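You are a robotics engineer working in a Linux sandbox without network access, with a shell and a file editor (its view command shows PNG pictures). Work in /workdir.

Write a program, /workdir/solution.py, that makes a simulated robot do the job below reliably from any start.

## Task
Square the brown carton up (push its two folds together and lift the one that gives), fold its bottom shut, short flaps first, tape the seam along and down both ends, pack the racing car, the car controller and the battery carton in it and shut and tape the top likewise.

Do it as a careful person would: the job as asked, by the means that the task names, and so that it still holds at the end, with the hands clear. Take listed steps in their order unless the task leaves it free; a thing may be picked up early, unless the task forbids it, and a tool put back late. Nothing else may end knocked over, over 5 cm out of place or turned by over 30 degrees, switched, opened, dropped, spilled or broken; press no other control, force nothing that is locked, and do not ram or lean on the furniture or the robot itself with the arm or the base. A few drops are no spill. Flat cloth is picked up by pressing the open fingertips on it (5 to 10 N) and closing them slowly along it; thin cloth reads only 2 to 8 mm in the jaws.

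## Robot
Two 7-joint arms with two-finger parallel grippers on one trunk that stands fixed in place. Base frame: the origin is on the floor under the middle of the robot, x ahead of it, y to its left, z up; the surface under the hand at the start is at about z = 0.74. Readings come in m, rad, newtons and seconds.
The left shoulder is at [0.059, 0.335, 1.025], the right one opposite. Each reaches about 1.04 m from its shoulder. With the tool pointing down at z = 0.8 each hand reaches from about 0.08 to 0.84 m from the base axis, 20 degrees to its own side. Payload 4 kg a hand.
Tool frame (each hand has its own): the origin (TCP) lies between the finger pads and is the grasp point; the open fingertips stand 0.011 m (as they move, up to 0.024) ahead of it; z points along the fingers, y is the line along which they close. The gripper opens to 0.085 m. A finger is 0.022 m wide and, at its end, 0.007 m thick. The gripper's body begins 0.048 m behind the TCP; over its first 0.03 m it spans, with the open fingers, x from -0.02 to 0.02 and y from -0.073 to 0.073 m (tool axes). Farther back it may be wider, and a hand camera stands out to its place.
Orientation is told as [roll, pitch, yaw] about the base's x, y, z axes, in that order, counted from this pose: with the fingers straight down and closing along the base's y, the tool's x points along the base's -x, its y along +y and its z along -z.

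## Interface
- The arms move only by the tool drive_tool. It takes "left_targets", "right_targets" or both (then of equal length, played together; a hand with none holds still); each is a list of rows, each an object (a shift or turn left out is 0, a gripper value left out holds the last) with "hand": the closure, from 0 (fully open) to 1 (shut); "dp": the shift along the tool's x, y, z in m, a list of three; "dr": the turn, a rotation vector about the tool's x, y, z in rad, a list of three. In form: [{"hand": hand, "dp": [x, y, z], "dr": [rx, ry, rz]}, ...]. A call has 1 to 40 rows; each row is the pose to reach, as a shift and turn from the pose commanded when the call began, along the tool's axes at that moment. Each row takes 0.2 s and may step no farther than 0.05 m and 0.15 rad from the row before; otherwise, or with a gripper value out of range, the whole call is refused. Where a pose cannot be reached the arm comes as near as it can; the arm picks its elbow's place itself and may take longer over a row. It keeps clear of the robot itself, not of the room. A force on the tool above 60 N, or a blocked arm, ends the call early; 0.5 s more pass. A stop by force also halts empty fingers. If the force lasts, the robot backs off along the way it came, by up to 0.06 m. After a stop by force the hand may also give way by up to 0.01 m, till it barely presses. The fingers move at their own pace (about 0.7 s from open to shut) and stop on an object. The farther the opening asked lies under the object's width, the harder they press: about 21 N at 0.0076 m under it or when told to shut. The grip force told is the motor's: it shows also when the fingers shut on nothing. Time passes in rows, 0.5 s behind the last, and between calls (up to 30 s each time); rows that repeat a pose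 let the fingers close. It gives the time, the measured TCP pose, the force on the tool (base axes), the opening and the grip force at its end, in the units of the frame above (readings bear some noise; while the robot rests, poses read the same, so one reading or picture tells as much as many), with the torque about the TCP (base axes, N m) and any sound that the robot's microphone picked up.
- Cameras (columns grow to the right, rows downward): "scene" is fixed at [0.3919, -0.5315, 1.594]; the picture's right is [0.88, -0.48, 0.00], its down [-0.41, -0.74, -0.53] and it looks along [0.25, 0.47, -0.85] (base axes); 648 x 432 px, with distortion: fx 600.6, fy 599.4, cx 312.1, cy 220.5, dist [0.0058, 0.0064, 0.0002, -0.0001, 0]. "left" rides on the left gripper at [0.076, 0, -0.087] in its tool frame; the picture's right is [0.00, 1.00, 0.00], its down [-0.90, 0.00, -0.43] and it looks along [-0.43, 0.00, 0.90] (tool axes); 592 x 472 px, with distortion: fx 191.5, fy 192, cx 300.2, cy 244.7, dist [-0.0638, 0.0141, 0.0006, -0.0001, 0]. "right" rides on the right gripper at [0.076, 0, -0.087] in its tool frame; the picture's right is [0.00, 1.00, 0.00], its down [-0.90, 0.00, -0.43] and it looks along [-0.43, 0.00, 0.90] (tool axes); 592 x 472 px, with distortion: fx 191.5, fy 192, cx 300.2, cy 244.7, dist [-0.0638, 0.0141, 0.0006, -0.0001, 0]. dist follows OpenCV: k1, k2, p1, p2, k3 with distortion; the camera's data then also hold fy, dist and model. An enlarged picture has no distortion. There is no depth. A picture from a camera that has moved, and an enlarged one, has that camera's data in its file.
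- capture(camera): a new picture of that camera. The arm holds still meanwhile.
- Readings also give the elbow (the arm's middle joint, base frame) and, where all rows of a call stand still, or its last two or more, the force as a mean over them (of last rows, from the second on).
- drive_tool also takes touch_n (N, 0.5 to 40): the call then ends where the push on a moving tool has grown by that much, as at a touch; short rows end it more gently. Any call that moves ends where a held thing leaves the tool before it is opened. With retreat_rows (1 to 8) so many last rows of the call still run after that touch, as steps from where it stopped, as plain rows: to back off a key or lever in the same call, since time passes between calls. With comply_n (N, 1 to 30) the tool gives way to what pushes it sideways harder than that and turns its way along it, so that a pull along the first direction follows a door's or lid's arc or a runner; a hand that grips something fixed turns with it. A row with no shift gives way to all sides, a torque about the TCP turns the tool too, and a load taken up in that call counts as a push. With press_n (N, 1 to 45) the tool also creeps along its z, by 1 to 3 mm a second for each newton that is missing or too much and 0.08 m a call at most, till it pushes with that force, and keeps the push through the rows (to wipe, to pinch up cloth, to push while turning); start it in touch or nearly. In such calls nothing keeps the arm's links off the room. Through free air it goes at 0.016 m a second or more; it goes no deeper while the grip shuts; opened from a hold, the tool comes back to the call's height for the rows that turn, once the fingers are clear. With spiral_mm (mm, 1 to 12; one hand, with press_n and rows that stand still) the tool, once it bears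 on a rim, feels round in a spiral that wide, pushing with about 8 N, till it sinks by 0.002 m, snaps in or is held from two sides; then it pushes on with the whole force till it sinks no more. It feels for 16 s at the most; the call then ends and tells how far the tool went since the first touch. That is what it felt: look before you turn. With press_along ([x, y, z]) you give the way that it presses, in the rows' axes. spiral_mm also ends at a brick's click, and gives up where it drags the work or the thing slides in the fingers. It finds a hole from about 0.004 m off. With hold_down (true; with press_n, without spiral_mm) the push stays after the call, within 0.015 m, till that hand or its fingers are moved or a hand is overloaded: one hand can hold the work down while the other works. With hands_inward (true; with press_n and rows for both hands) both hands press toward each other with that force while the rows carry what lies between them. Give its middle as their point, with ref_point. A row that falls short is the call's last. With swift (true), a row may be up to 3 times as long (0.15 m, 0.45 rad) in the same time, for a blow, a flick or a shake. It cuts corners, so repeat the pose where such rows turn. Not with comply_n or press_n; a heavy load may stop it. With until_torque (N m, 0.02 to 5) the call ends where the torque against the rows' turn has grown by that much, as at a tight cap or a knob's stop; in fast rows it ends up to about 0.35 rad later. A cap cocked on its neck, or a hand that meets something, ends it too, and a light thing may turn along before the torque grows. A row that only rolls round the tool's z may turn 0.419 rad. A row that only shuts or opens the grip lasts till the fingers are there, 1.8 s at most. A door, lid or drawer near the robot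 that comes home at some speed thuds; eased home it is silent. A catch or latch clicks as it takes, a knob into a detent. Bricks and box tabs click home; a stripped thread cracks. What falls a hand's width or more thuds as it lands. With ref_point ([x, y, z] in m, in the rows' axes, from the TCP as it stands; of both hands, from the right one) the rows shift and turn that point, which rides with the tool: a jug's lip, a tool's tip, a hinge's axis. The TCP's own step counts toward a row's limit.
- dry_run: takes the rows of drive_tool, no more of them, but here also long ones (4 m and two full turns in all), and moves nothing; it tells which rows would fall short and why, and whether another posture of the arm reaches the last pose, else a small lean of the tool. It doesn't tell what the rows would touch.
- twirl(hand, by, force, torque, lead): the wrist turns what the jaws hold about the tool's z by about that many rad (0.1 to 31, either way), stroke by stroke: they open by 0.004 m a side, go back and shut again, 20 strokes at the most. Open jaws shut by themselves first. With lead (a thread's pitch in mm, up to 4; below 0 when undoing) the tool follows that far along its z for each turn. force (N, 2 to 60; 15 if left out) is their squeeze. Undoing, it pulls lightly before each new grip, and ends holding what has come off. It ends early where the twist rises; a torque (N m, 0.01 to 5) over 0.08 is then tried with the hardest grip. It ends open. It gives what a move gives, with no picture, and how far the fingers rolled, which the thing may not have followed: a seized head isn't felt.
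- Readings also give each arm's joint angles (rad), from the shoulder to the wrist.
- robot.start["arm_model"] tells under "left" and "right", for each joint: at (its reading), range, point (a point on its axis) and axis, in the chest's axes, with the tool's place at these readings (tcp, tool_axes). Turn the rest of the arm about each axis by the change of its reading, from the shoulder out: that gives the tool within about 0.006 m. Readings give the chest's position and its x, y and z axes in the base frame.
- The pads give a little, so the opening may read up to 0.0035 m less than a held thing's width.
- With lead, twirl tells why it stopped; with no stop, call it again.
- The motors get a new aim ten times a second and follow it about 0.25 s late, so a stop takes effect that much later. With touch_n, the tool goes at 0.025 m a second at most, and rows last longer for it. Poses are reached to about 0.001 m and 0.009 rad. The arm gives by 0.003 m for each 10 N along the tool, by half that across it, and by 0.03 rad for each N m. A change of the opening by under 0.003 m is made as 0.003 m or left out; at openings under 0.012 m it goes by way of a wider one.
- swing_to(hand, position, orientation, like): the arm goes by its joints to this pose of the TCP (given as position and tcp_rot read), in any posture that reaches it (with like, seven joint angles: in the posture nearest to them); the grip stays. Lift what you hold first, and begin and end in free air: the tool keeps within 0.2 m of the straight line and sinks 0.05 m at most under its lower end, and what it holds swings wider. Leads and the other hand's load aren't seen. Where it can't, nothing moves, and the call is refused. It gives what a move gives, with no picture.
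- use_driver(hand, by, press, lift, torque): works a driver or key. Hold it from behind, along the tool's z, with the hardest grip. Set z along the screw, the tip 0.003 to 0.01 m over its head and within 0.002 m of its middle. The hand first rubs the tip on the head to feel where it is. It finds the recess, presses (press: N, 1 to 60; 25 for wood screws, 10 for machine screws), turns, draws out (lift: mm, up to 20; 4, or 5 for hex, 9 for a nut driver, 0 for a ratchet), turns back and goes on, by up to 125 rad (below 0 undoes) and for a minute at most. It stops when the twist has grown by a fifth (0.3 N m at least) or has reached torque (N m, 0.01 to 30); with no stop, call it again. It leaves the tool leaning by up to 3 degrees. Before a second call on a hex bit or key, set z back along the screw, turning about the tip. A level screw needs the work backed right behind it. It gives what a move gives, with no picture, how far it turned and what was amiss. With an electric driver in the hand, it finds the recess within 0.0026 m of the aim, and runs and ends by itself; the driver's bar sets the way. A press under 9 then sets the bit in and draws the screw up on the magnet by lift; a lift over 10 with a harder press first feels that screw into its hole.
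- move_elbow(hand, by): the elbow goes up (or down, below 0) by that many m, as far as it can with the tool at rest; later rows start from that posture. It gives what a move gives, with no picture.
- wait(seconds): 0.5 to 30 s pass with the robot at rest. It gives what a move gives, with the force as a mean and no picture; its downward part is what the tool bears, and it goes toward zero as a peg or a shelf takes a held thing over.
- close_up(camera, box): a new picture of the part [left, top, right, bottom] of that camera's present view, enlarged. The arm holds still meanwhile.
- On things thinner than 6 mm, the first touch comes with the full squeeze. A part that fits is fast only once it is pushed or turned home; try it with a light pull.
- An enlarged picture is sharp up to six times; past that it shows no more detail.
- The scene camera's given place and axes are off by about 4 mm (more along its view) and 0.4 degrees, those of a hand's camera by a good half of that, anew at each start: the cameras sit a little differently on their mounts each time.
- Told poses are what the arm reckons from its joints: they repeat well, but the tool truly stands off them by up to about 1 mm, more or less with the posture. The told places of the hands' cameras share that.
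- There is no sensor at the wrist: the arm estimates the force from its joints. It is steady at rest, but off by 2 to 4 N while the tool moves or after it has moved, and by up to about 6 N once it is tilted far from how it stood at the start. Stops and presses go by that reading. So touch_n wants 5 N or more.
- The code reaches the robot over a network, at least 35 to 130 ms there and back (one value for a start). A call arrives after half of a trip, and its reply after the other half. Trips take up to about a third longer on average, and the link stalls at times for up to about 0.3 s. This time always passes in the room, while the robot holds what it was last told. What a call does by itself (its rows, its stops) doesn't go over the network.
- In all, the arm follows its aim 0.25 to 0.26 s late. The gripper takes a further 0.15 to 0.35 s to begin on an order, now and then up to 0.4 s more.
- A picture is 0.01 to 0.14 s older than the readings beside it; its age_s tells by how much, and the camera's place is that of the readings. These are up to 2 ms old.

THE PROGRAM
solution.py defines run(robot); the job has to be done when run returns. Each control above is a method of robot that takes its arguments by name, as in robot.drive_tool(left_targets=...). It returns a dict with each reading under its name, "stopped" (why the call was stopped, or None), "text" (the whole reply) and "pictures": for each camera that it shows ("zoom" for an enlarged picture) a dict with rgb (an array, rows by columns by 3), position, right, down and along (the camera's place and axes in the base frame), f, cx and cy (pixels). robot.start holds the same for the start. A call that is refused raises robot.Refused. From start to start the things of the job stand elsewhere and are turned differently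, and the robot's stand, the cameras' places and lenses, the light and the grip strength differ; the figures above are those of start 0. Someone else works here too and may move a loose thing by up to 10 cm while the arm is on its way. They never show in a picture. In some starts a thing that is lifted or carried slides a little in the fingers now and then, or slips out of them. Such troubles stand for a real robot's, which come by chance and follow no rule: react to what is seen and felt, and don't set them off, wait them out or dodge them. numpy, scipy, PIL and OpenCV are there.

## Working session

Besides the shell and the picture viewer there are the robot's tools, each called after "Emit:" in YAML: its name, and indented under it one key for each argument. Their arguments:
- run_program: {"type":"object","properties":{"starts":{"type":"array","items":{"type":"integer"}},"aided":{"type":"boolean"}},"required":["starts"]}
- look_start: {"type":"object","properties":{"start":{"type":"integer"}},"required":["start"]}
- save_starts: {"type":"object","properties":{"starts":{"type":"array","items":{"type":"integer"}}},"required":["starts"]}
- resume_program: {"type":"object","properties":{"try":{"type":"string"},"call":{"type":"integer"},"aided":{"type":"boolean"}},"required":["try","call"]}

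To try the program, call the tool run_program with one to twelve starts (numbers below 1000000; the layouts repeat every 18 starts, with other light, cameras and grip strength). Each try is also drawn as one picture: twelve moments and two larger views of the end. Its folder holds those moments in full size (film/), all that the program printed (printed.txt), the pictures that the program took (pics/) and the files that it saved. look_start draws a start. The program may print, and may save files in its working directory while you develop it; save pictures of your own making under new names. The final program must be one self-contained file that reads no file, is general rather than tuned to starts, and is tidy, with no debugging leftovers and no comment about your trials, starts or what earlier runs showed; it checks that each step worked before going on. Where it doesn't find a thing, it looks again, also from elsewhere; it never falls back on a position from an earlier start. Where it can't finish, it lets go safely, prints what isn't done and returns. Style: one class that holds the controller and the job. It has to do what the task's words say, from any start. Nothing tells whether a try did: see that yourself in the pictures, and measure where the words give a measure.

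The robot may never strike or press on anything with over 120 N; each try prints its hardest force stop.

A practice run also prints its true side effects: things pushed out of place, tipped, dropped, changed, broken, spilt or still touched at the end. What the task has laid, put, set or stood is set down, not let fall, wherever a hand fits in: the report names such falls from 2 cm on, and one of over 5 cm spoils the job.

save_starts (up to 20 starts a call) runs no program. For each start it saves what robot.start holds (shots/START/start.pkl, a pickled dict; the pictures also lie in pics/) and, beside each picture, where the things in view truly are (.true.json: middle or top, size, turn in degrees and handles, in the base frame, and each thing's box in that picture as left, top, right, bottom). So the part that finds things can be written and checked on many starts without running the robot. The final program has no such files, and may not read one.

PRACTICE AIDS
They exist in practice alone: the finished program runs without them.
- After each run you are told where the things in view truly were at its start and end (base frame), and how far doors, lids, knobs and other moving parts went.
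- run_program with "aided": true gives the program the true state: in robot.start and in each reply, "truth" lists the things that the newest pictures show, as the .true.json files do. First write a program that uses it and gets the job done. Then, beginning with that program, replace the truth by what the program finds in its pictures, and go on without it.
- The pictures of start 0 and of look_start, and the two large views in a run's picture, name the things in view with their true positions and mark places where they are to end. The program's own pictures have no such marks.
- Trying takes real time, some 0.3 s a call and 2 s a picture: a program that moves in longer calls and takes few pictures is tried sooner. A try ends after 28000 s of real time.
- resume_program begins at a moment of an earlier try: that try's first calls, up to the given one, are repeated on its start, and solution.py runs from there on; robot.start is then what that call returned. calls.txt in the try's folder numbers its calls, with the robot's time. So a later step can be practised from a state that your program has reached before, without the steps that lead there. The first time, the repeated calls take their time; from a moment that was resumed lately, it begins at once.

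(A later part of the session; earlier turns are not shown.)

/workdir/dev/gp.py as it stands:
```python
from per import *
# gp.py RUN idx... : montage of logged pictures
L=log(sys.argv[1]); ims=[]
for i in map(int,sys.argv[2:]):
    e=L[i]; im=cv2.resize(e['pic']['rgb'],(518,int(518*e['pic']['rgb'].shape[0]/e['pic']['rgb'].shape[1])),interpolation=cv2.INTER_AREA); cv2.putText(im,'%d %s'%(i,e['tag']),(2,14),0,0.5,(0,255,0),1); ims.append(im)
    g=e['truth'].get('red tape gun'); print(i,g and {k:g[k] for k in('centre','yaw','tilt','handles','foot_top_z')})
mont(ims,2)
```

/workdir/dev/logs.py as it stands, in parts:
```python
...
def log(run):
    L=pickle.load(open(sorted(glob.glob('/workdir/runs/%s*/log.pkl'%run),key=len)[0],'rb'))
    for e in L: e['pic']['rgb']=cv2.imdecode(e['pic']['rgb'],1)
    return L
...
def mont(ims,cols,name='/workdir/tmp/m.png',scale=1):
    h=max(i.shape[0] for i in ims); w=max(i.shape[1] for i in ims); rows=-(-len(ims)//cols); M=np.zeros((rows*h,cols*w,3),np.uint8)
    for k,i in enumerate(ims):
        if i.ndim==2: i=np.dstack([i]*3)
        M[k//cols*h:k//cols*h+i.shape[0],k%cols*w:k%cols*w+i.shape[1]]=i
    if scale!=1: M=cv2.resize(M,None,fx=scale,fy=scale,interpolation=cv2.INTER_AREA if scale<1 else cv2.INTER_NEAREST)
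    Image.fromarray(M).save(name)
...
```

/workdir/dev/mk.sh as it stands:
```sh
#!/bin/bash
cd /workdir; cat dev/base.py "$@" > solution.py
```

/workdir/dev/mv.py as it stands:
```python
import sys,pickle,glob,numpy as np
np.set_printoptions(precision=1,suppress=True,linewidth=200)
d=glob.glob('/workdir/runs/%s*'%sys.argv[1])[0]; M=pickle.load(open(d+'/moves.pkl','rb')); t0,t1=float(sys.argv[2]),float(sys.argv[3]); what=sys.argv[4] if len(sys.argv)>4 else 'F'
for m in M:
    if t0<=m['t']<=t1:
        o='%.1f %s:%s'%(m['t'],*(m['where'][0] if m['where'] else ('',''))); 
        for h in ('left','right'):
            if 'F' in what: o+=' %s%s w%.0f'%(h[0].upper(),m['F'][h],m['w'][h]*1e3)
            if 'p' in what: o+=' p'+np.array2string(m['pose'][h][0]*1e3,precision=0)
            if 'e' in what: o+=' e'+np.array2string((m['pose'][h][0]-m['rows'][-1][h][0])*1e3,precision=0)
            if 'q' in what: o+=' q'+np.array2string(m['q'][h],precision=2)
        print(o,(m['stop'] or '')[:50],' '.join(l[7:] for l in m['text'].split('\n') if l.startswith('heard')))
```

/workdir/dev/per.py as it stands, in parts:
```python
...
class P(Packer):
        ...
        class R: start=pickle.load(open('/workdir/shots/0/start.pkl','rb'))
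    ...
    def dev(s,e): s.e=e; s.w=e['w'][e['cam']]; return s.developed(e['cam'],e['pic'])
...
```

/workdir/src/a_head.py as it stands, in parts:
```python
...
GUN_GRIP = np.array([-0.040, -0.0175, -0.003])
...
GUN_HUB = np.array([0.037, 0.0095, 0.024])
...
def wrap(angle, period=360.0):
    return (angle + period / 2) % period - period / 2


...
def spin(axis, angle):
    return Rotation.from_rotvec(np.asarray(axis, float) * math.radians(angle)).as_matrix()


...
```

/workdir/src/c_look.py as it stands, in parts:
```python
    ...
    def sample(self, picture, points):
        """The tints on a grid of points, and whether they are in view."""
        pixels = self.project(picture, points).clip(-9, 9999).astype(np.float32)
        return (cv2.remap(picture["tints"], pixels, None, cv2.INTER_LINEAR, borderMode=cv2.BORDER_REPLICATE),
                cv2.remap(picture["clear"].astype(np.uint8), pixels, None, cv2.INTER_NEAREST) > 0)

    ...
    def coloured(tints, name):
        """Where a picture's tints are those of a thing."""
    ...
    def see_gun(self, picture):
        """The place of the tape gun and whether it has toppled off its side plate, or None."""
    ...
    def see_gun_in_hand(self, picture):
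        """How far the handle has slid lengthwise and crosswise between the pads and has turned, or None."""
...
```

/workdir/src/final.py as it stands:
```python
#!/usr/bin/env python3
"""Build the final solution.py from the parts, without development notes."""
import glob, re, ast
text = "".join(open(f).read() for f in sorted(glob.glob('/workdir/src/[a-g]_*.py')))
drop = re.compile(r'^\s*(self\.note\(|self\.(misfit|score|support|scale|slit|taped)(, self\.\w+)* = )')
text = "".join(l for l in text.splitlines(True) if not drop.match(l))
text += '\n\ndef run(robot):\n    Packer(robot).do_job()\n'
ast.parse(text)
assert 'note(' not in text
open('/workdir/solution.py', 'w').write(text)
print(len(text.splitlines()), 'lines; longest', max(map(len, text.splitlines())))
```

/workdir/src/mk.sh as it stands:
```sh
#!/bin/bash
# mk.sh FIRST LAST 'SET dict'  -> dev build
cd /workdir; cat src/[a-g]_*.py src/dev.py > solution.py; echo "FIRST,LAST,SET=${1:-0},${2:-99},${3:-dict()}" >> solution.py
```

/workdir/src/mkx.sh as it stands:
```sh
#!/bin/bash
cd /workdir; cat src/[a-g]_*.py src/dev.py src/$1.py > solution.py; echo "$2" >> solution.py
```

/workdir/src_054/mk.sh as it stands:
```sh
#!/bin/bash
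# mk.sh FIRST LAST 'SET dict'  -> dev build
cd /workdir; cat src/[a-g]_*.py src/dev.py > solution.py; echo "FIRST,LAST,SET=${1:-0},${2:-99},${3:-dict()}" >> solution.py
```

```bash
cd /workdir/dev; python3 gp.py 073_start10 33 35 36 37 | cut -c1-200; python3 mv.py 073_start10 500 510 Fp | cut -c1-220
```

```text
33 {'centre': [0.496, -0.458, 0.906], 'yaw': -11.0, 'tilt': 81, 'handles': [[0.441, -0.453, 0.983]], 'foot_top_z': [0.738, 1.074]}
35 {'centre': [0.43, -0.428, 0.769], 'yaw': -43.0, 'tilt': 0, 'handles': [[0.35, -0.377, 0.769]], 'foot_top_z': [0.74, 0.798]}
36 {'centre': [0.43, -0.428, 0.769], 'yaw': -43.0, 'tilt': 0, 'handles': [[0.35, -0.377, 0.769]], 'foot_top_z': [0.74, 0.798]}
37 {'centre': [0.341, -0.458, 0.769], 'yaw': -69.0, 'tilt': 0, 'handles': [[0.29, -0.377, 0.769]], 'foot_top_z': [0.74, 0.798]}
500.1 take:820 L[-0.3  0.5 -0.4] w50 p[ 460.  240. 1060.] R[ 1.7 -1.  -0.3] w58 p[ 372. -400. 1025.]  
501.6 take:821 L[-0.3  0.5 -0.3] w50 p[ 460.  240. 1061.] R[1.4 0.  0.3] w58 p[ 372. -399.  840.]  
505.0 take:829 L[-0.4  0.5 -0.2] w50 p[ 460.  240. 1060.] R[ 0.3 -0.1  0.5] w58 p[ 372. -400.  775.]  
506.6 take:830 L[-0.4  0.5 -0.2] w50 p[ 460.  240. 1060.] R[2.5 1.7 2.4] w22 p[ 373. -399.  777.]  
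509.2 carry_gun:1087 L[-0.2  0.3 -0.4] w50 p[ 460.  240. 1060.] R[ 1.2 -0.5 -1.3] w0 p[ 372. -399. 1002.] stopped in row 10 (right hand): the held thing lef thud
```

View /workdir/tmp/m.png

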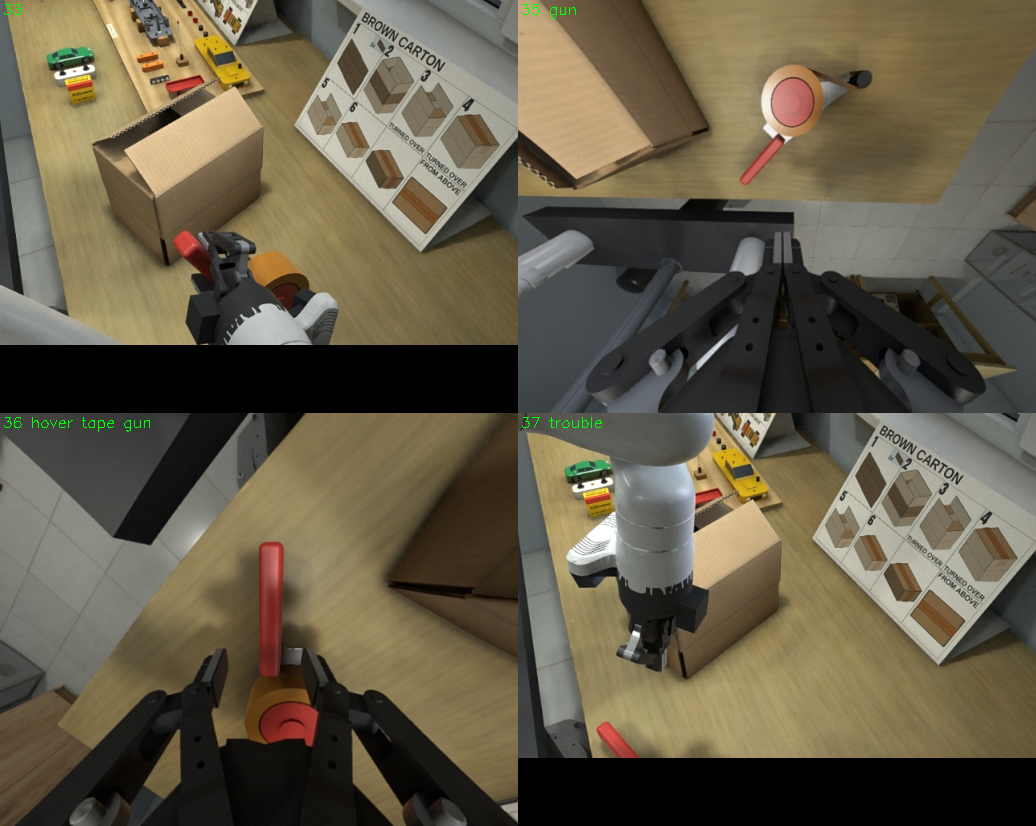

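```bash
cd /workdir/dev; cat > t1.py <<'EOF'
from per import *
L=log('073_start10'); s=P(); e=L[35]; s.mounts['right']=e['mount']; s.table_tints['right']=e['tint']; pic=s.dev(e)
g=e['truth']['red tape gun']; c=np.array(g['centre']); R=spin(Z,g['yaw'])
np.set_printoptions(precision=2,suppress=True,linewidth=200)
for d in (X,Y):
    pts=c+R@GUN_HUB+np.linspace(-0.05,0.05,21)[:,None,None]*d
    t,_=s.sample(pic,pts); print(t[:,0].T)
m=s.coloured(pic['tints'],'gun'); im=pic['rgb'].copy(); im2=im.copy(); im2[m]=(0,0,255)
mont([cv2.resize(x[50:230,230:430],None,fx=2.5,fy=2.5) for x in (im,im2)],2)
EOF
python3 t1.py
```

```text
[[ 0.14  0.14  0.13  0.34  0.38  0.37  0.34  0.33  0.34  0.34  0.34  0.34  0.35  0.34  0.36  0.38  0.39  0.39  0.13  0.14  0.15]
 [-0.02 -0.03 -0.09 -0.28 -0.31 -0.32 -0.32 -0.32 -0.32 -0.31 -0.31 -0.32 -0.32 -0.32 -0.31 -0.32 -0.31 -0.24 -0.06 -0.01  0.01]
 [ 0.26  0.3   0.29  0.16  0.27  0.28  0.27  0.27  0.3   0.31  0.3   0.31  0.3   0.26  0.27  0.27  0.24 -0.09  0.3   0.26  0.23]]
[[ 0.27  0.25  0.33  0.52  0.53  0.48  0.43  0.41  0.39  0.37  0.34  0.32  0.29  0.26  0.26  0.25  0.22  0.06 -0.11 -0.11 -0.1 ]
 [ 0.28  0.22  0.13 -0.28 -0.3  -0.31 -0.31 -0.32 -0.31 -0.32 -0.31 -0.32 -0.32 -0.33 -0.33 -0.33 -0.33 -0.34 -0.34 -0.34 -0.32]
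 [-0.24 -0.15 -0.32 -0.04  0.02  0.08  0.11  0.19  0.25  0.28  0.3   0.34  0.36  0.38  0.41  0.43  0.45  0.28  0.8   0.8   0.77]]
```

```bash
cd /workdir/dev; cat > t2.py <<'EOF'
from per import *
from multiprocessing import Pool
def mk(th):
    class Q(P):
        @staticmethod
        def coloured(tints,name):
            red, yellow, bright = np.moveaxis(tints, -1, 0)
            return (red - yellow > th[0]) & (red > th[1])
    return Q()
def job(f):
    r=f.split('/')[-2]; out=[]
    try: L=log(r)
    except Exception: return out
    for i,e in enumerate(L):
        if e['cam']!='right' or e.get('tint') is None or e.get('mount') is None or e['tag'] not in ('gun','inhand'): continue
        row=[]
        for th in ((.55,.35),(.52,.2)):
            s=mk(th); s.mounts['right']=e['mount']; s.table_tints['right']=e['tint']; pic=s.dev(e)
            if e['tag']=='gun':
                p=s.see_gun(pic); g=e['truth'].get('red tape gun')
                if not g or g['tilt']>5: row.append((None,p)); continue
                row.append(('g',None if p is None else (np.hypot(p[0]-g['centre'][0],p[1]-g['centre'][1])*1e3,abs(wrap(p[2]-g['yaw'])),s.misfit*1e3,p[3])))
            else:
                s.pose=lambda h:e['pose'][h]; p=s.see_gun_in_hand(pic); row.append(('h',None if p is None else p*[1e3,1e3,1]))
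        out.append((r,i,row))
    return out
if __name__=='__main__':
    R=sum(Pool(6).map(job,[f for f in sorted(glob.glob('/workdir/runs/0[5-7]*/log.pkl')) if f.split('/')[-2]>='058']),[])
    for k in (0,1):
        G=[x[2][k][1] for x in R if x[2][k][0]=='g']; ok=np.array([g[:3] for g in G if g and not g[3]])
        print(k,len(G),'none',sum(g is None for g in G),'toppled',sum(bool(g and g[3]) for g in G),'mean',ok.mean(0).round(2),'max',ok.max(0).round(1))
    H=[(x[0],x[1],x[2][0][1],x[2][1][1]) for x in R if x[2][0][0]=='h']
    print(len(H),[(h[0],h[1],h[2] is None,h[3] is None) for h in H if (h[2] is None)!=(h[3] is None)])
    D=np.array([h[3]-h[2] for h in H if h[2] is not None and h[3] is not None]); print(D.mean(0).round(2),D.std(0).round(2),np.abs(D).max(0).round(2))
    print([(x[0],x[1],x[2][0][1] and x[2][0][1][3],x[2][1][1] and x[2][1][1][3]) for x in R if x[2][0][0] is None and (x[2][0][1] and x[2][0][1][3])!=(x[2][1][1] and x[2][1][1][3])])
EOF
python3 t2.py
```

```text
0 44 none 0 toppled 5 mean [1.9 0.3 1.5] max [5.7 0.9 3.5]
1 44 none 0 toppled 3 mean [1.8 0.4 1.4] max [5.7 0.9 3.7]
126 []
[-0.   0.3  0.1] [0.1 0.6 0.4] [0.7 4.1 2.1]
[]
```

```bash
cd /workdir/dev; cat >> t2.py <<'EOF'
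    print([(x[0],x[1],np.round(x[2][1][1],1)) for x in R if x[2][1][0]=='g' and x[2][1][1][3]])
    print([(h[0],h[1],h[2].round(1),h[3].round(1)) for h in H if h[2] is not None and np.abs(h[3]-h[2]).max()>1.5])
EOF
python3 t2.py | tail -2
```

```text
[('058_start0', 3, array([8.2, 3.1, 6.9, 1. ])), ('065_start0', 3, array([5.6, 0.2, 6.9, 1. ])), ('065_start17', 3, array([3. , 0.8, 7.3, 1. ]))]
[('059_start2', 27, array([ 3.2, -8.5, -4. ]), array([ 2.5, -4.3, -1.8])), ('059_start6', 44, array([ 0.7, -5.2, -1.8]), array([ 0.4, -3.7, -0.9])), ('059_start6', 57, array([ 2.7, -5.8, -0. ]), array([ 2.4, -4.3,  0.7])), ('065_start11', 22, array([  3.7, -10.6,  -3.3]), array([ 3.4, -8.1, -2. ])), ('065_start5', 25, array([ 1. , -6.3, -2.4]), array([ 0.6, -3.5, -0.9]))]
```

```bash
cd /workdir/dev; sed -i 's/((.55,.35),(.52,.2))/((.52,.2),(.43,.1))/' t2.py; python3 t2.py
```

```text
0 44 none 0 toppled 3 mean [1.8 0.4 1.4] max [5.7 0.9 3.7]
1 44 none 0 toppled 5 mean [1.7 0.4 1.4] max [5.7 0.9 4.1]
126 []
[-0.1  0.1 -0.1] [0.  0.2 0.2] [0.2 1.1 0.6]
[('065_start14', 3, False, True)]
[('058_start0', 3, array([8.8, 3.1, 7.1, 1. ])), ('058_start13', 3, array([14.7, 10.9,  5.8,  1. ])), ('059_start13', 3, array([15.5, 11.5,  6. ,  1. ])), ('065_start0', 3, array([6.5, 0.2, 7.2, 1. ])), ('065_start17', 3, array([4.5, 3.8, 7.7, 1. ]))]
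[]
```

```bash
cd /workdir; python3 - <<'EOF'
import sys; sys.path.insert(0,'dev'); from sub import sub
sub('c_look',("return (red - yellow > 0.55) & (red > 0.35)","return (red - yellow > 0.52) & (red > 0.2)"))
EOF
. src/x3.env; src/mkx.sh x3 "V=dict($T,probe=1,tries=2,tape=1,drops=[(0,1,0.9),(0,1,0.75),(0,1,1.0),(0,1,0.5)])"
```

```text
(no output)
```

Emit:
resume_program:
  try: "065_start10"
  call: 136
  aided: true

```text
start 10: the program ran to its end; ended at 401 s after 64 calls; force stops 0; side effects: none; picture: runs/074_start10/film.png
truly, at the start (base frame, m): brown carton middle [0.651, -0.171, 0.742], turned -93.0 degrees; racing car middle [0.462, -0.02, 0.758], turned 88.0 degrees; brown carton inside top [0.606, -0.168, 0.828], turned -93.0 degrees; car controller middle [0.622, 0.029, 0.756], turned 127.0 degrees; battery carton middle [0.763, 0.071, 0.766], turned 60.0 degrees; brown carton back bottom flap middle [0.547, -0.335, 0.752], turned to 0.0 degrees (shut 90.0, open 0.0); brown carton right bottom flap middle [0.549, -0.37, 0.745], turned to -0.0 degrees (shut 90.0, open 0.0); spoiler middle [0.615, 0.205, 0.771], turned -90.0 degrees; lamp bar middle [0.57, 0.278, 0.76], turned -90.0 degrees; brown carton front bottom flap middle [0.557, -0.165, 0.742], turned to 0.0 degrees (shut 90.0, open 0.0); brown carton back wall middle [0.641, -0.341, 0.752], turned to 178.0 degrees (shut 90.0, open 0.0); brown carton right wall middle [0.639, -0.376, 0.745], turned to 2.0 degrees (shut 90.0, open 0.0); brown carton left bottom flap middle [0.563, -0.131, 0.749], turned to 0.0 degrees (shut 90.0, open 0.0); bumper middle [0.57, 0.342, 0.762], turned -90.0 degrees; aerial tube middle [0.65, 0.335, 0.818], turned -90.0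 degrees; brown carton left wall middle [0.653, -0.136, 0.749], turned to 2.0 degrees (shut 90.0, open 0.0)
truly, at the end (base frame, m): brown carton middle [0.469, -0.063, 0.876], turned -157.0 degrees; racing car middle [0.379, 0.49, 0.758], turned 0.0 degrees; brown carton inside top [0.502, -0.143, 0.921], turned -157.0 degrees; car controller middle [0.376, 0.4, 0.756], turned 0.0 degrees; battery carton middle [0.376, 0.305, 0.766], turned 180.0 degrees; brown carton back bottom flap middle [0.519, -0.193, 0.953], turned to 52.5 degrees (shut 90.0, open 0.0); lamp bar middle [0.57, 0.278, 0.76], turned -90.0 degrees; spoiler middle [0.615, 0.205, 0.771], turned -90.0 degrees; bumper middle [0.57, 0.342, 0.762], turned -90.0 degrees; aerial tube middle [0.65, 0.335, 0.818], turned -90.0 degrees; brown carton back wall middle [0.532, -0.225, 0.876], turned to 91.3 degrees (shut 90.0, open 0.0); brown carton right bottom flap middle [0.428, -0.175, 0.924], turned to 88.4 degrees (shut 90.0, open 0.0); brown carton front bottom flap middle [0.482, -0.095, 0.953], turned to 52.5 degrees (shut 90.0, open 0.0); bumper middle [0.57, 0.392, 0.762], turned -90.0 degrees; brown carton right wall middle [0.388, -0.191, 0.876], turned to 88.7 degrees (shut 90.0, open 0.0); brown carton left bottom flap middle [0.573, -0.113, 0.924], turned to 88.4 degrees (shut 90.0, open 0.0)
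truly, parts that move: brown carton back bottom flap turns from 90 (shut) to 0 (open) degrees: 0 at the start, 0 to 90.3 on the way, 52.5 at the end; brown carton right bottom flap turns from 90 (shut) to 0 (open) degrees: -0 at the start, -0 to 90 on the way, 88.4 at the end; brown carton front bottom flap turns from 90 (shut) to 0 (open) degrees: 0 at the start, 0 to 90.3 on the way, 52.5 at the end; brown carton back wall turns from 90 (shut) to 0 (open) degrees: 178 at the start, 91.3 to 178 on the way, 91.3 at the end; brown carton right wall turns from 90 (shut) to 0 (open) degrees: 2 at the start, 2 to 88.7 on the way, 88.7 at the end; brown carton left bottom flap turns from 90 (shut) to 0 (open) degrees: 0 at the start, 0 to 90 on the way, 88.4 at the end; brown carton left wall turns from 90 (shut) to 0 (open) degrees: 2 at the start, 2 to 88.7 on the way, 88.7 at the end; brown carton right top flap turns from 90 (shut) to 0 (open) degrees: 0.1 at the start, 0.1 to 0.1 on the way, 0.1 at the end
DROP 0 1 0.9 0.733 -0.116 z49 yaw -124 tilt 90 handle z32 box 0.502 -0.147 23
t366 Trouble: the fingers have not closed on the tape gun
t392 Trouble: a move ended early: stopped in row 2 (right hand): the force on the tool changed by as much as was asked; the commanded pose now lies on the row's line, as far along as the tool got
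  t400 False unseen box 0.501 -0.144 22
```

```bash
cd /workdir/dev; cat ../runs/074_start10/dev.txt | cut -c1-170;  python3 gp.py 074_start10 0 2 3 4 | cut -c1-200; python3 mv.py 074_start10 340 402 Fp | cut -c1-190
```

```text
t322 STEP rec
t323   STOP [('withdraw', 402)] stopped in row 2 (left hand): the held thing 
t331 see #1 gun None err None mis 1000.0
t332 see #2 gun None err None mis 1000.0
t335 see #3 gun None err None mis 1000.0
t337 see #4 gun None err None mis 1000.0
t340 see #5 gun None err None mis 1000.0
t343 see #6 gun None err None mis 10.0
t345 see #7 gun 0.731 -0.126 232 err [-2.4 -9.9 -4.5] mis 1000.0
t346 see #8 gun 0.741 -0.129 234 err [  7.5 -13.3  -2. ] mis 1000.0
t348 see #9 gun 0.741 -0.131 235 err [  7.9 -14.8  -0.6] mis 1000.0
t352    hover [14.5] L [-0.1  0.6  1.5] R [ 2.5  0.  -0.2] w 49.6 57.7 
t352 hover #10 tape gun False err [  7.9 -14.8  -0.6]
t356 see #11 gun 0.741 -0.130 235 err [  7.6 -14.5  -0.7] mis 1000.0
t360    hover [14.4] L [-0.4 -0.1  0.4] R [ 1.2 -0.3  0.4] w 49.6 57.7 
t360 hover #12 tape gun False err [  7.6 -14.5  -0.7]
t366    took L [-0.4 -0.1  0.4] R [ 2.  -1.3  1.2] w 49.6 51.3 
t366 TROUBLE the fingers have not closed on the tape gun [('rec', 1571), ('recover_gun', 1128), ('carry_gun', 1085)]
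t374 STEP rec
t377 see #14 gun 0.742 -0.131 233 err [  7.8 -14.3  -1.7] mis 1000.0
t378 see #15 gun 0.744 -0.133 237 err [  9.8 -15.7   1.9] mis 1000.0
t382    hover [13.8] L [-0.4  0.4  0.7] R [ 1.3 -1.5  0.5] w 49.6 43.5 
t382 hover #16 tape gun False err [  9.8 -15.7   1.9]
t386 see #17 gun 0.741 -0.132 235 err [  7.2 -15.1   0.2] mis 1000.0
t391    hover [15.3] L [-0.5  0.6  0.7] R [ 2.1 -0.9 -0.4] w 49.6 44.1 
t391 hover #18 tape gun False err [  7.2 -15.1   0.2]
t392   STOP [('take', 829)] stopped in row 2 (right hand): the force on the tool changed by as much as was asked; the commanded pose now lies on the row's line, as far al
t392 TROUBLE a move ended early: stopped in row 2 (right hand): the force on the tool changed by as much as was asked; the commanded pose now lies on the row's line, as f
0 {'centre': [0.733, -0.116, 0.789], 'yaw': -124.0, 'tilt': 90, 'handles': [[0.785, -0.038, 0.772]], 'foot_top_z': [0.676, 0.903]}
2 None
3 None
4 None
342.6 find:758 L[-0.1  1.3  1.4] w50 p[ 460.  240. 1060.] R[ 3.5 -0.5  0.1] w0 p[ 652. -493. 1074.]  
344.9 find:758 L[-0.2  0.7  1.3] w50 p[ 460.  240. 1060.] R[ 3.1 -1.4 -0.1] w0 p[ 643. -250. 1083.]  
346.4 find:761 L[0.2 0.5 1.4] w50 p[ 460.  240. 1060.] R[ 2.5 -1.8 -0.6] w0 p[ 620. -132. 1049.]  
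347.5 find:758 L[0.2 0.6 1.3] w50 p[ 460.  240. 1060.] R[ 1.3 -1.3  0.1] w0 p[ 630. -135. 1050.]  
349.8 take:820 L[0.1 0.5 1.4] w50 p[ 460.  240. 1060.] R[ 1.9  0.1 -1. ] w58 p[ 759.  -74. 1026.]  
351.6 take:821 L[-0.1  0.6  1.5] w50 p[ 460.  240. 1060.] R[ 2.5  0.  -0.2] w58 p[758. -74. 842.]  
353.3 take:824 L[-0.3  0.9  1.1] w50 p[ 460.  240. 1060.] R[ 2.5  0.3 -2.1] w58 p[ 758.  -74. 1026.]  
355.6 find:758 L[-0.4  0.5  1.1] w50 p[ 460.  240. 1060.] R[ 3.  -0.9 -0.4] w0 p[ 630. -136. 1050.]  
358.0 take:820 L[-0.6  0.3  0.6] w50 p[ 460.  240. 1060.] R[ 2.2 -1.2 -0.1] w58 p[ 759.  -74. 1027.]  
360.3 take:821 L[-0.4 -0.1  0.4] w50 p[ 460.  240. 1060.] R[ 1.2 -0.3  0.4] w58 p[759. -73. 842.]  
363.6 take:829 L[-0.3 -0.1  0.4] w50 p[ 460.  240. 1060.] R[ 1.8 -0.4 -1.5] w58 p[759. -72. 776.]  
365.5 take:830 L[-0.4 -0.1  0.4] w50 p[ 460.  240. 1060.] R[ 2.  -1.3  1.2] w51 p[760. -73. 778.]  
366.8 let_go:1437 L[-0.4 -0.1  0.4] w50 p[ 460.  240. 1060.] R[ 1.2  0.  -1. ] w72 p[759. -73. 776.]  
368.2 let_go:1438 L[-0.4 -0.1  0.4] w50 p[ 460.  240. 1060.] R[ 2.8 -1.7 -0.6] w72 p[753. -74. 806.]  
371.0 let_go:1439 L[-0.3  0.   0.5] w50 p[ 460.  240. 1060.] R[ 1.8 -0.3 -0.7] w72 p[ 753.  -75. 1080.]  
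374.2 retire:394 L[0.1 0.6 0.4] w50 p[ 460.  240. 1060.] R[ 2.2 -0.9  0.1] w72 p[ 460. -481. 1080.]  
374.2 withdraw:402 L[0.1 0.6 0.4] w50 p[ 460.  240. 1060.] R[ 2.2 -0.9  0.1] w72 p[ 460. -481. 1080.]  
374.2 retire:394 L[0.1 0.6 0.4] w50 p[ 460.  240. 1060.] R[ 2.2 -0.9  0.1] w72 p[ 460. -481. 1080.]  
376.9 find:758 L[-0.4  0.4  0.5] w50 p[ 460.  240. 1060.] R[ 3.   0.  -1.5] w0 p[ 630. -135. 1048.]  
377.8 find:758 L[-0.2  0.4  0.4] w50 p[ 460.  240. 1060.] R[ 1.9 -0.4 -0.4] w0 p[ 632. -136. 1049.]  
380.3 take:820 L[-0.2  0.6  0.3] w50 p[ 460.  240. 1060.] R[ 1.3 -0.2 -0.7] w44 p[ 760.  -74. 1025.]  
381.9 take:821 L[-0.4  0.4  0.7] w50 p[ 460.  240. 1060.] R[ 1.3 -1.5  0.5] w44 p[761. -74. 841.]  
383.6 take:824 L[-0.2  0.3  0.8] w50 p[ 460.  240. 1060.] R[ 1.1 -2.4 -1.1] w44 p[ 760.  -74. 1026.]  
385.8 find:758 L[-0.4  0.6  0.8] w50 p[ 460.  240. 1060.] R[3.1 0.2 0.7] w0 p[ 634. -138. 1050.]  
388.3 take:820 L[-0.4  0.5  0.8] w50 p[ 460.  240. 1060.] R[ 1.8 -1.4 -0.7] w44 p[ 759.  -74. 1026.]  
390.6 take:821 L[-0.5  0.6  0.7] w50 p[ 460.  240. 1060.] R[ 2.1 -0.9 -0.4] w44 p[760. -75. 842.]  
392.5 take:829 L[-0.8  0.3  0.9] w50 p[ 460.  240. 1060.] R[ 1.8  0.1 -1.3] w44 p[760. -73. 832.] stopped in row 2 (right hand): the force on the to 
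393.8 let_go:1437 L[-0.9  0.2  1. ] w50 p[ 460.  240. 1060.] R[ 2.1  0.1 -0.9] w64 p[760. -74. 832.]  
395.3 let_go:1438 L[-0.8  0.3  0.9] w50 p[ 460.  240. 1060.] R[ 1.7 -1.5 -1.3] w64 p[754. -76. 862.]  
397.1 let_go:1439 L[-0.9  0.6  0.8] w50 p[ 460.  240. 1060.] R[ 1.6 -0.4 -0.5] w64 p[ 753.  -75. 1080.]  
400.5 retire:394 L[-1.3  0.5  1.1] w50 p[ 460.  240. 1060.] R[ 1.5  0.1 -0.8] w64 p[ 459. -480. 1082.]  
```

View /workdir/tmp/m.png

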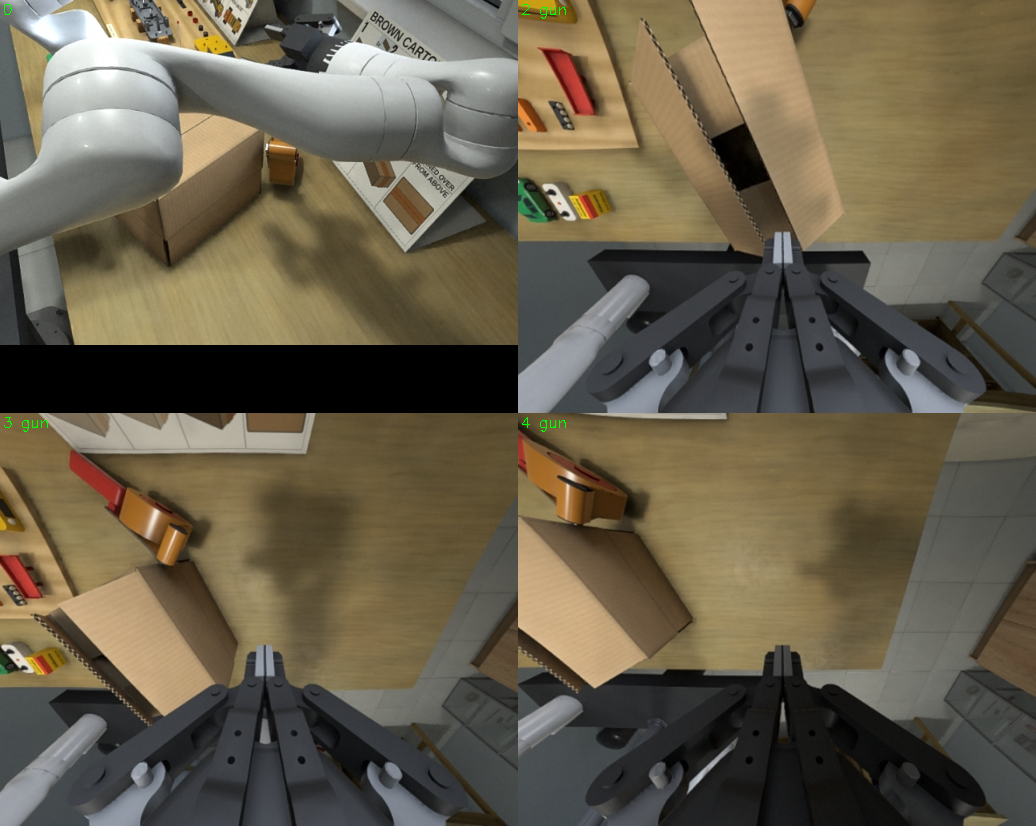

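```bash
cd /workdir; python3 - <<'EOF'
import sys; sys.path.insert(0,'dev'); from sub import sub
sub('e_tape',("GUN_HEIGHT + (0.006 if toppled else GUN_GRIP[2])]","GUN_HEIGHT + GUN_GRIP[2]]"))
EOF
src/mk.sh
```

```text
(no output)
```

Emit:
run_program:
  starts: [19,20,21,22,23,24,25,27,29,31,32,33]
  aided: true

```text
start 19: the program ran to its end; ended at 696 s after 353 calls; force stops 0; side effects: none; picture: runs/075_start19/film.png
truly, at the start (base frame, m): brown carton middle [0.553, -0.21, 0.742], turned -81.0 degrees; racing car middle [0.396, 0.012, 0.758], turned 32.0 degrees; brown carton inside top [0.508, -0.217, 0.828], turned -81.0 degrees; car controller middle [0.534, 0.037, 0.756], turned -92.0 degrees; battery carton middle [0.606, 0.02, 0.766], turned 26.0 degrees; brown carton back bottom flap middle [0.485, -0.392, 0.752], turned to 0.0 degrees (shut 90.0, open 0.0); brown carton back wall middle [0.578, -0.378, 0.752], turned to 178.0 degrees (shut 90.0, open 0.0); brown carton front bottom flap middle [0.46, -0.224, 0.742], turned to 0.0 degrees (shut 90.0, open 0.0); brown carton back top flap middle [0.671, -0.364, 0.752], turned to 0.0 degrees (shut 90.0, open 0.0); red tape gun middle [0.594, -0.586, 0.769], turned 5.0 degrees; brown carton left bottom flap middle [0.458, -0.189, 0.749], turned to 0.0 degrees (shut 90.0, open 0.0); spoiler middle [0.565, 0.205, 0.771], turned -90.0 degrees; brown carton left wall middle [0.547, -0.175, 0.749], turned to 2.0 degrees (shut 90.0, open 0.0); lamp bar middle [0.52, 0.278, 0.76], turned -90.0 degrees; brown carton front top flap middle [0.645, -0.196, 0.742], turned to 0.0 degrees (shut 90.0, open 0.0); brown carton left top flap middle [0.636, -0.162, 0.749], turned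 to 0.0 degrees (shut 90.0, open 0.0)
truly, at the end (base frame, m): brown carton middle [0.478, -0.061, 0.792], turned 18.0 degrees; spoiler middle [0.565, 0.205, 0.771], turned -90.0 degrees; aerial tube middle [0.6, 0.335, 0.818], turned -90.0 degrees; lamp bar middle [0.52, 0.278, 0.76], turned -90.0 degrees; bumper middle [0.52, 0.342, 0.762], turned -90.0 degrees; bumper middle [0.52, 0.392, 0.762], turned -90.0 degrees; red tape gun middle [0.594, -0.586, 0.769], turned 4.0 degrees; truck body middle [0.693, 0.285, 0.784], turned -90.0 degrees; brown carton back top flap middle [0.519, -0.185, 0.843], turned to 90.3 degrees (shut 90.0, open 0.0); brown carton back wall middle [0.532, -0.226, 0.792], turned to 89.8 degrees (shut 90.0, open 0.0); brown carton left top flap middle [0.431, -0.169, 0.839], turned to 90.0 degrees (shut 90.0, open 0.0); brown carton front top flap middle [0.492, -0.102, 0.843], turned to 90.3 degrees (shut 90.0, open 0.0); brown carton left wall middle [0.39, -0.182, 0.792], turned to 90.2 degrees (shut 90.0, open 0.0); brown carton right top flap middle [0.58, -0.118, 0.839], turned to 90.0 degrees (shut 90.0, open 0.0); post stopper middle [0.71, 0.447, 0.761], turned -90.0 degrees
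truly, parts that move: brown carton back bottom flap turns from 90 (shut) to 0 (open) degrees: 0 at the start, -1.4 to 90.3 on the way, 90 at the end; brown carton back wall turns from 90 (shut) to 0 (open) degrees: 178 at the start, 46.4 to 178 on the way, 89.8 at the end; brown carton front bottom flap turns from 90 (shut) to 0 (open) degrees: 0 at the start, -1.5 to 90.3 on the way, 90 at the end; brown carton back top flap turns from 90 (shut) to 0 (open) degrees: 0 at the start, -1.1 to 90.3 on the way, 90.3 at the end; brown carton left bottom flap turns from 90 (shut) to 0 (open) degrees: 0 at the start, 0 to 91.6 on the way, 89.7 at the end; brown carton left wall turns from 90 (shut) to 0 (open) degrees: 2 at the start, 2 to 133.6 on the way, 90.2 at the end; brown carton front top flap turns from 90 (shut) to 0 (open) degrees: 0 at the start, -1.3 to 90.3 on the way, 90.3 at the end; brown carton left top flap turns from 90 (shut) to 0 (open) degrees: 0 at the start, 0 to 90.6 on the way, 90 at the end
t42 Trouble: a move ended early: the car controller slipped out of the fingers
t500 Trouble: a move ended early: the battery carton slipped out of the fingers
The carton is packed and taped.
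t696

start 20: the program ran to its end; ended at 765 s after 384 calls; force stops 0; side effects: none; picture: runs/075_start20/film.png
truly, at the start (base frame, m): racing car middle [0.537, 0.05, 0.758], turned -73.0 degrees; brown carton inside top [0.585, -0.181, 0.828], turned -99.0 degrees; car controller middle [0.688, 0.058, 0.756], turned -138.0 degrees; battery carton middle [0.421, -0.045, 0.766], turned -109.0 degrees; brown carton back bottom flap middle [0.511, -0.341, 0.752], turned to 0.0 degrees (shut 90.0, open 0.0); brown carton right bottom flap middle [0.509, -0.376, 0.745], turned to -0.0 degrees (shut 90.0, open 0.0); brown carton back wall middle [0.604, -0.355, 0.752], turned to 178.0 degrees (shut 90.0, open 0.0); brown carton right wall middle [0.598, -0.39, 0.745], turned to 2.0 degrees (shut 90.0, open 0.0); brown carton right top flap middle [0.687, -0.404, 0.745], turned to -0.0 degrees (shut 90.0, open 0.0); brown carton back top flap middle [0.696, -0.369, 0.752], turned to 0.0 degrees (shut 90.0, open 0.0); red tape gun middle [0.578, -0.612, 0.769], turned 36.0 degrees; brown carton front bottom flap middle [0.537, -0.173, 0.742], turned to 0.0 degrees (shut 90.0, open 0.0); brown carton left bottom flap middle [0.546, -0.139, 0.749], turned to 0.0 degrees (shut 90.0, open 0.0); spoiler middle [0.615, 0.205, 0.771], turned -90.0 degrees; brown carton left wall middle [0.635, -0.153, 0.749], turned to 2.0 degrees (shut 90.0, open 0.0); brown carton front top flap middle [0.722, -0.201, 0.742], turned to 0.0 degrees (shut 90.0, open 0.0)
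truly, at the end (base frame, m): brown carton middle [0.477, -0.06, 0.792], turned 20.0 degrees; lamp bar middle [0.57, 0.278, 0.76], turned -90.0 degrees; spoiler middle [0.615, 0.205, 0.771], turned -90.0 degrees; bumper middle [0.57, 0.342, 0.762], turned -90.0 degrees; aerial tube middle [0.65, 0.335, 0.818], turned -90.0 degrees; bumper middle [0.57, 0.392, 0.762], turned -90.0 degrees; red tape gun middle [0.581, -0.61, 0.769], turned 36.0 degrees; brown carton back top flap middle [0.517, -0.185, 0.843], turned to 90.3 degrees (shut 90.0, open 0.0); brown carton back wall middle [0.531, -0.225, 0.792], turned to 88.4 degrees (shut 90.0, open 0.0); brown carton left top flap middle [0.431, -0.17, 0.839], turned to 90.0 degrees (shut 90.0, open 0.0); truck body middle [0.743, 0.285, 0.784], turned -90.0 degrees; brown carton front top flap middle [0.492, -0.101, 0.843], turned to 90.3 degrees (shut 90.0, open 0.0); brown carton left wall middle [0.39, -0.184, 0.792], turned to 91.6 degrees (shut 90.0, open 0.0); brown carton right top flap middle [0.578, -0.115, 0.839], turned to 90.0 degrees (shut 90.0, open 0.0)
truly, parts that move: brown carton back bottom flap turns from 90 (shut) to 0 (open) degrees: 0 at the start, -1.3 to 90.3 on the way, 90 at the end; brown carton right bottom flap turns from 90 (shut) to 0 (open) degrees: -0 at the start, -0 to 91.1 on the way, 89.7 at the end; brown carton back wall turns from 90 (shut) to 0 (open) degrees: 178 at the start, 45.9 to 178 on the way, 88.4 at the end; brown carton right wall turns from 90 (shut) to 0 (open) degrees: 2 at the start, 2 to 134.1 on the way, 91.6 at the end; brown carton right top flap turns from 90 (shut) to 0 (open) degrees: -0 at the start, -0 to 90 on the way, 90 at the end; brown carton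 back top flap turns from 90 (shut) to 0 (open) degrees: 0 at the start, -0.9 to 90.3 on the way, 90.3 at the end; brown carton front bottom flap turns from 90 (shut) to 0 (open) degrees: 0 at the start, -1.5 to 90.3 on the way, 90 at the end; brown carton left bottom flap turns from 90 (shut) to 0 (open) degrees: 0 at the start, 0 to 91.1 on the way, 89.7 at the end
t72 Trouble: the fingers have not closed on the car controller
t468 Trouble: a move ended early: the car controller slipped out of the fingers
t678 Trouble: a move ended early: the tape gun slipped out of the fingers
The carton is packed and taped.
t765

start 21: the program ran to its end; ended at 850 s after 437 calls; force stops 0; side effects: none; picture: runs/075_start21/film.png
truly, at the start (base frame, m): brown carton middle [0.578, -0.166, 0.742], turned -74.0 degrees; racing car middle [0.471, 0.037, 0.758], turned 15.0 degrees; brown carton inside top [0.535, -0.178, 0.828], turned -74.0 degrees; car controller middle [0.657, 0.078, 0.756], turned 9.0 degrees; battery carton middle [0.759, 0.078, 0.766], turned -78.0 degrees; brown carton back bottom flap middle [0.535, -0.355, 0.752], turned to 0.0 degrees (shut 90.0, open 0.0); spoiler middle [0.615, 0.205, 0.771], turned -90.0 degrees; brown carton back wall middle [0.625, -0.329, 0.752], turned to 178.0 degrees (shut 90.0, open 0.0); brown carton right bottom flap middle [0.548, -0.388, 0.745], turned to -0.0 degrees (shut 90.0, open 0.0); brown carton right wall middle [0.635, -0.363, 0.745], turned to 2.0 degrees (shut 90.0, open 0.0); brown carton front bottom flap middle [0.488, -0.191, 0.742], turned to 0.0 degrees (shut 90.0, open 0.0); lamp bar middle [0.57, 0.278, 0.76], turned -90.0 degrees; brown carton left bottom flap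 middle [0.482, -0.157, 0.749], turned to 0.0 degrees (shut 90.0, open 0.0); brown carton back top flap middle [0.715, -0.304, 0.752], turned to 0.0 degrees (shut 90.0, open 0.0); brown carton left wall middle [0.569, -0.132, 0.749], turned to 2.0 degrees (shut 90.0, open 0.0); brown carton right top flap middle [0.721, -0.338, 0.745], turned to -0.0 degrees (shut 90.0, open 0.0)
truly, at the end (base frame, m): brown carton middle [0.472, -0.065, 0.876], turned -159.0 degrees; brown carton inside top [0.503, -0.146, 0.921], turned -159.0 degrees; battery carton middle [0.375, 0.311, 0.766], turned 0.0 degrees; spoiler middle [0.615, 0.205, 0.771], turned -90.0 degrees; brown carton back wall middle [0.535, -0.227, 0.876], turned to 89.8 degrees (shut 90.0, open 0.0); brown carton back bottom flap middle [0.519, -0.186, 0.927], turned to 90.1 degrees (shut 90.0, open 0.0); brown carton right bottom flap middle [0.43, -0.174, 0.923], turned to 89.8 degrees (shut 90.0, open 0.0); red tape gun middle [0.546, -0.632, 0.769], turned 23.0 degrees; brown carton right wall middle [0.39, -0.19, 0.876], turned to 90.2 degrees (shut 90.0, open 0.0); brown carton front bottom flap middle [0.487, -0.105, 0.927], turned to 90.1 degrees (shut 90.0, open 0.0); truck body middle [0.743, 0.285, 0.784], turned -90.0 degrees; brown carton back top flap middle [0.535, -0.226, 0.783], turned to 0.5 degrees (shut 90.0, open 0.0); brown carton front top flap middle [0.472, -0.066, 0.783], turned to 1.0 degrees (shut 90.0, open 0.0); brown carton right top flap middle [0.39, -0.19, 0.787], turned to 0.0 degrees (shut 90.0, open 0.0)
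truly, parts that move: brown carton back bottom flap turns from 90 (shut) to 0 (open) degrees: 0 at the start, -1.4 to 90.3 on the way, 90.1 at the end; brown carton back wall turns from 90 (shut) to 0 (open) degrees: 178 at the start, 46.1 to 178 on the way, 89.8 at the end; brown carton right bottom flap turns from 90 (shut) to 0 (open) degrees: -0 at the start, -0 to 90.5 on the way, 89.8 at the end; brown carton right wall turns from 90 (shut) to 0 (open) degrees: 2 at the start, 2 to 133.9 on the way, 90.2 at the end; brown carton front bottom flap turns from 90 (shut) to 0 (open) degrees: 0 at the start, -1.5 to 90.3 on the way, 90.1 at the end; brown carton left bottom flap turns from 90 (shut) to 0 (open) degrees: 0 at the start, 0 to 90.5 on the way, 89.8 at the end; brown carton back top flap turns from 90 (shut) to 0 (open) degrees: 0 at the start, -0.6 to 3.6 on the way, 0.5 at the end; brown carton left wall turns from 90 (shut) to 0 (open) degrees: 2 at the start, 2 to 133.9 on the way, 90.2 at the end
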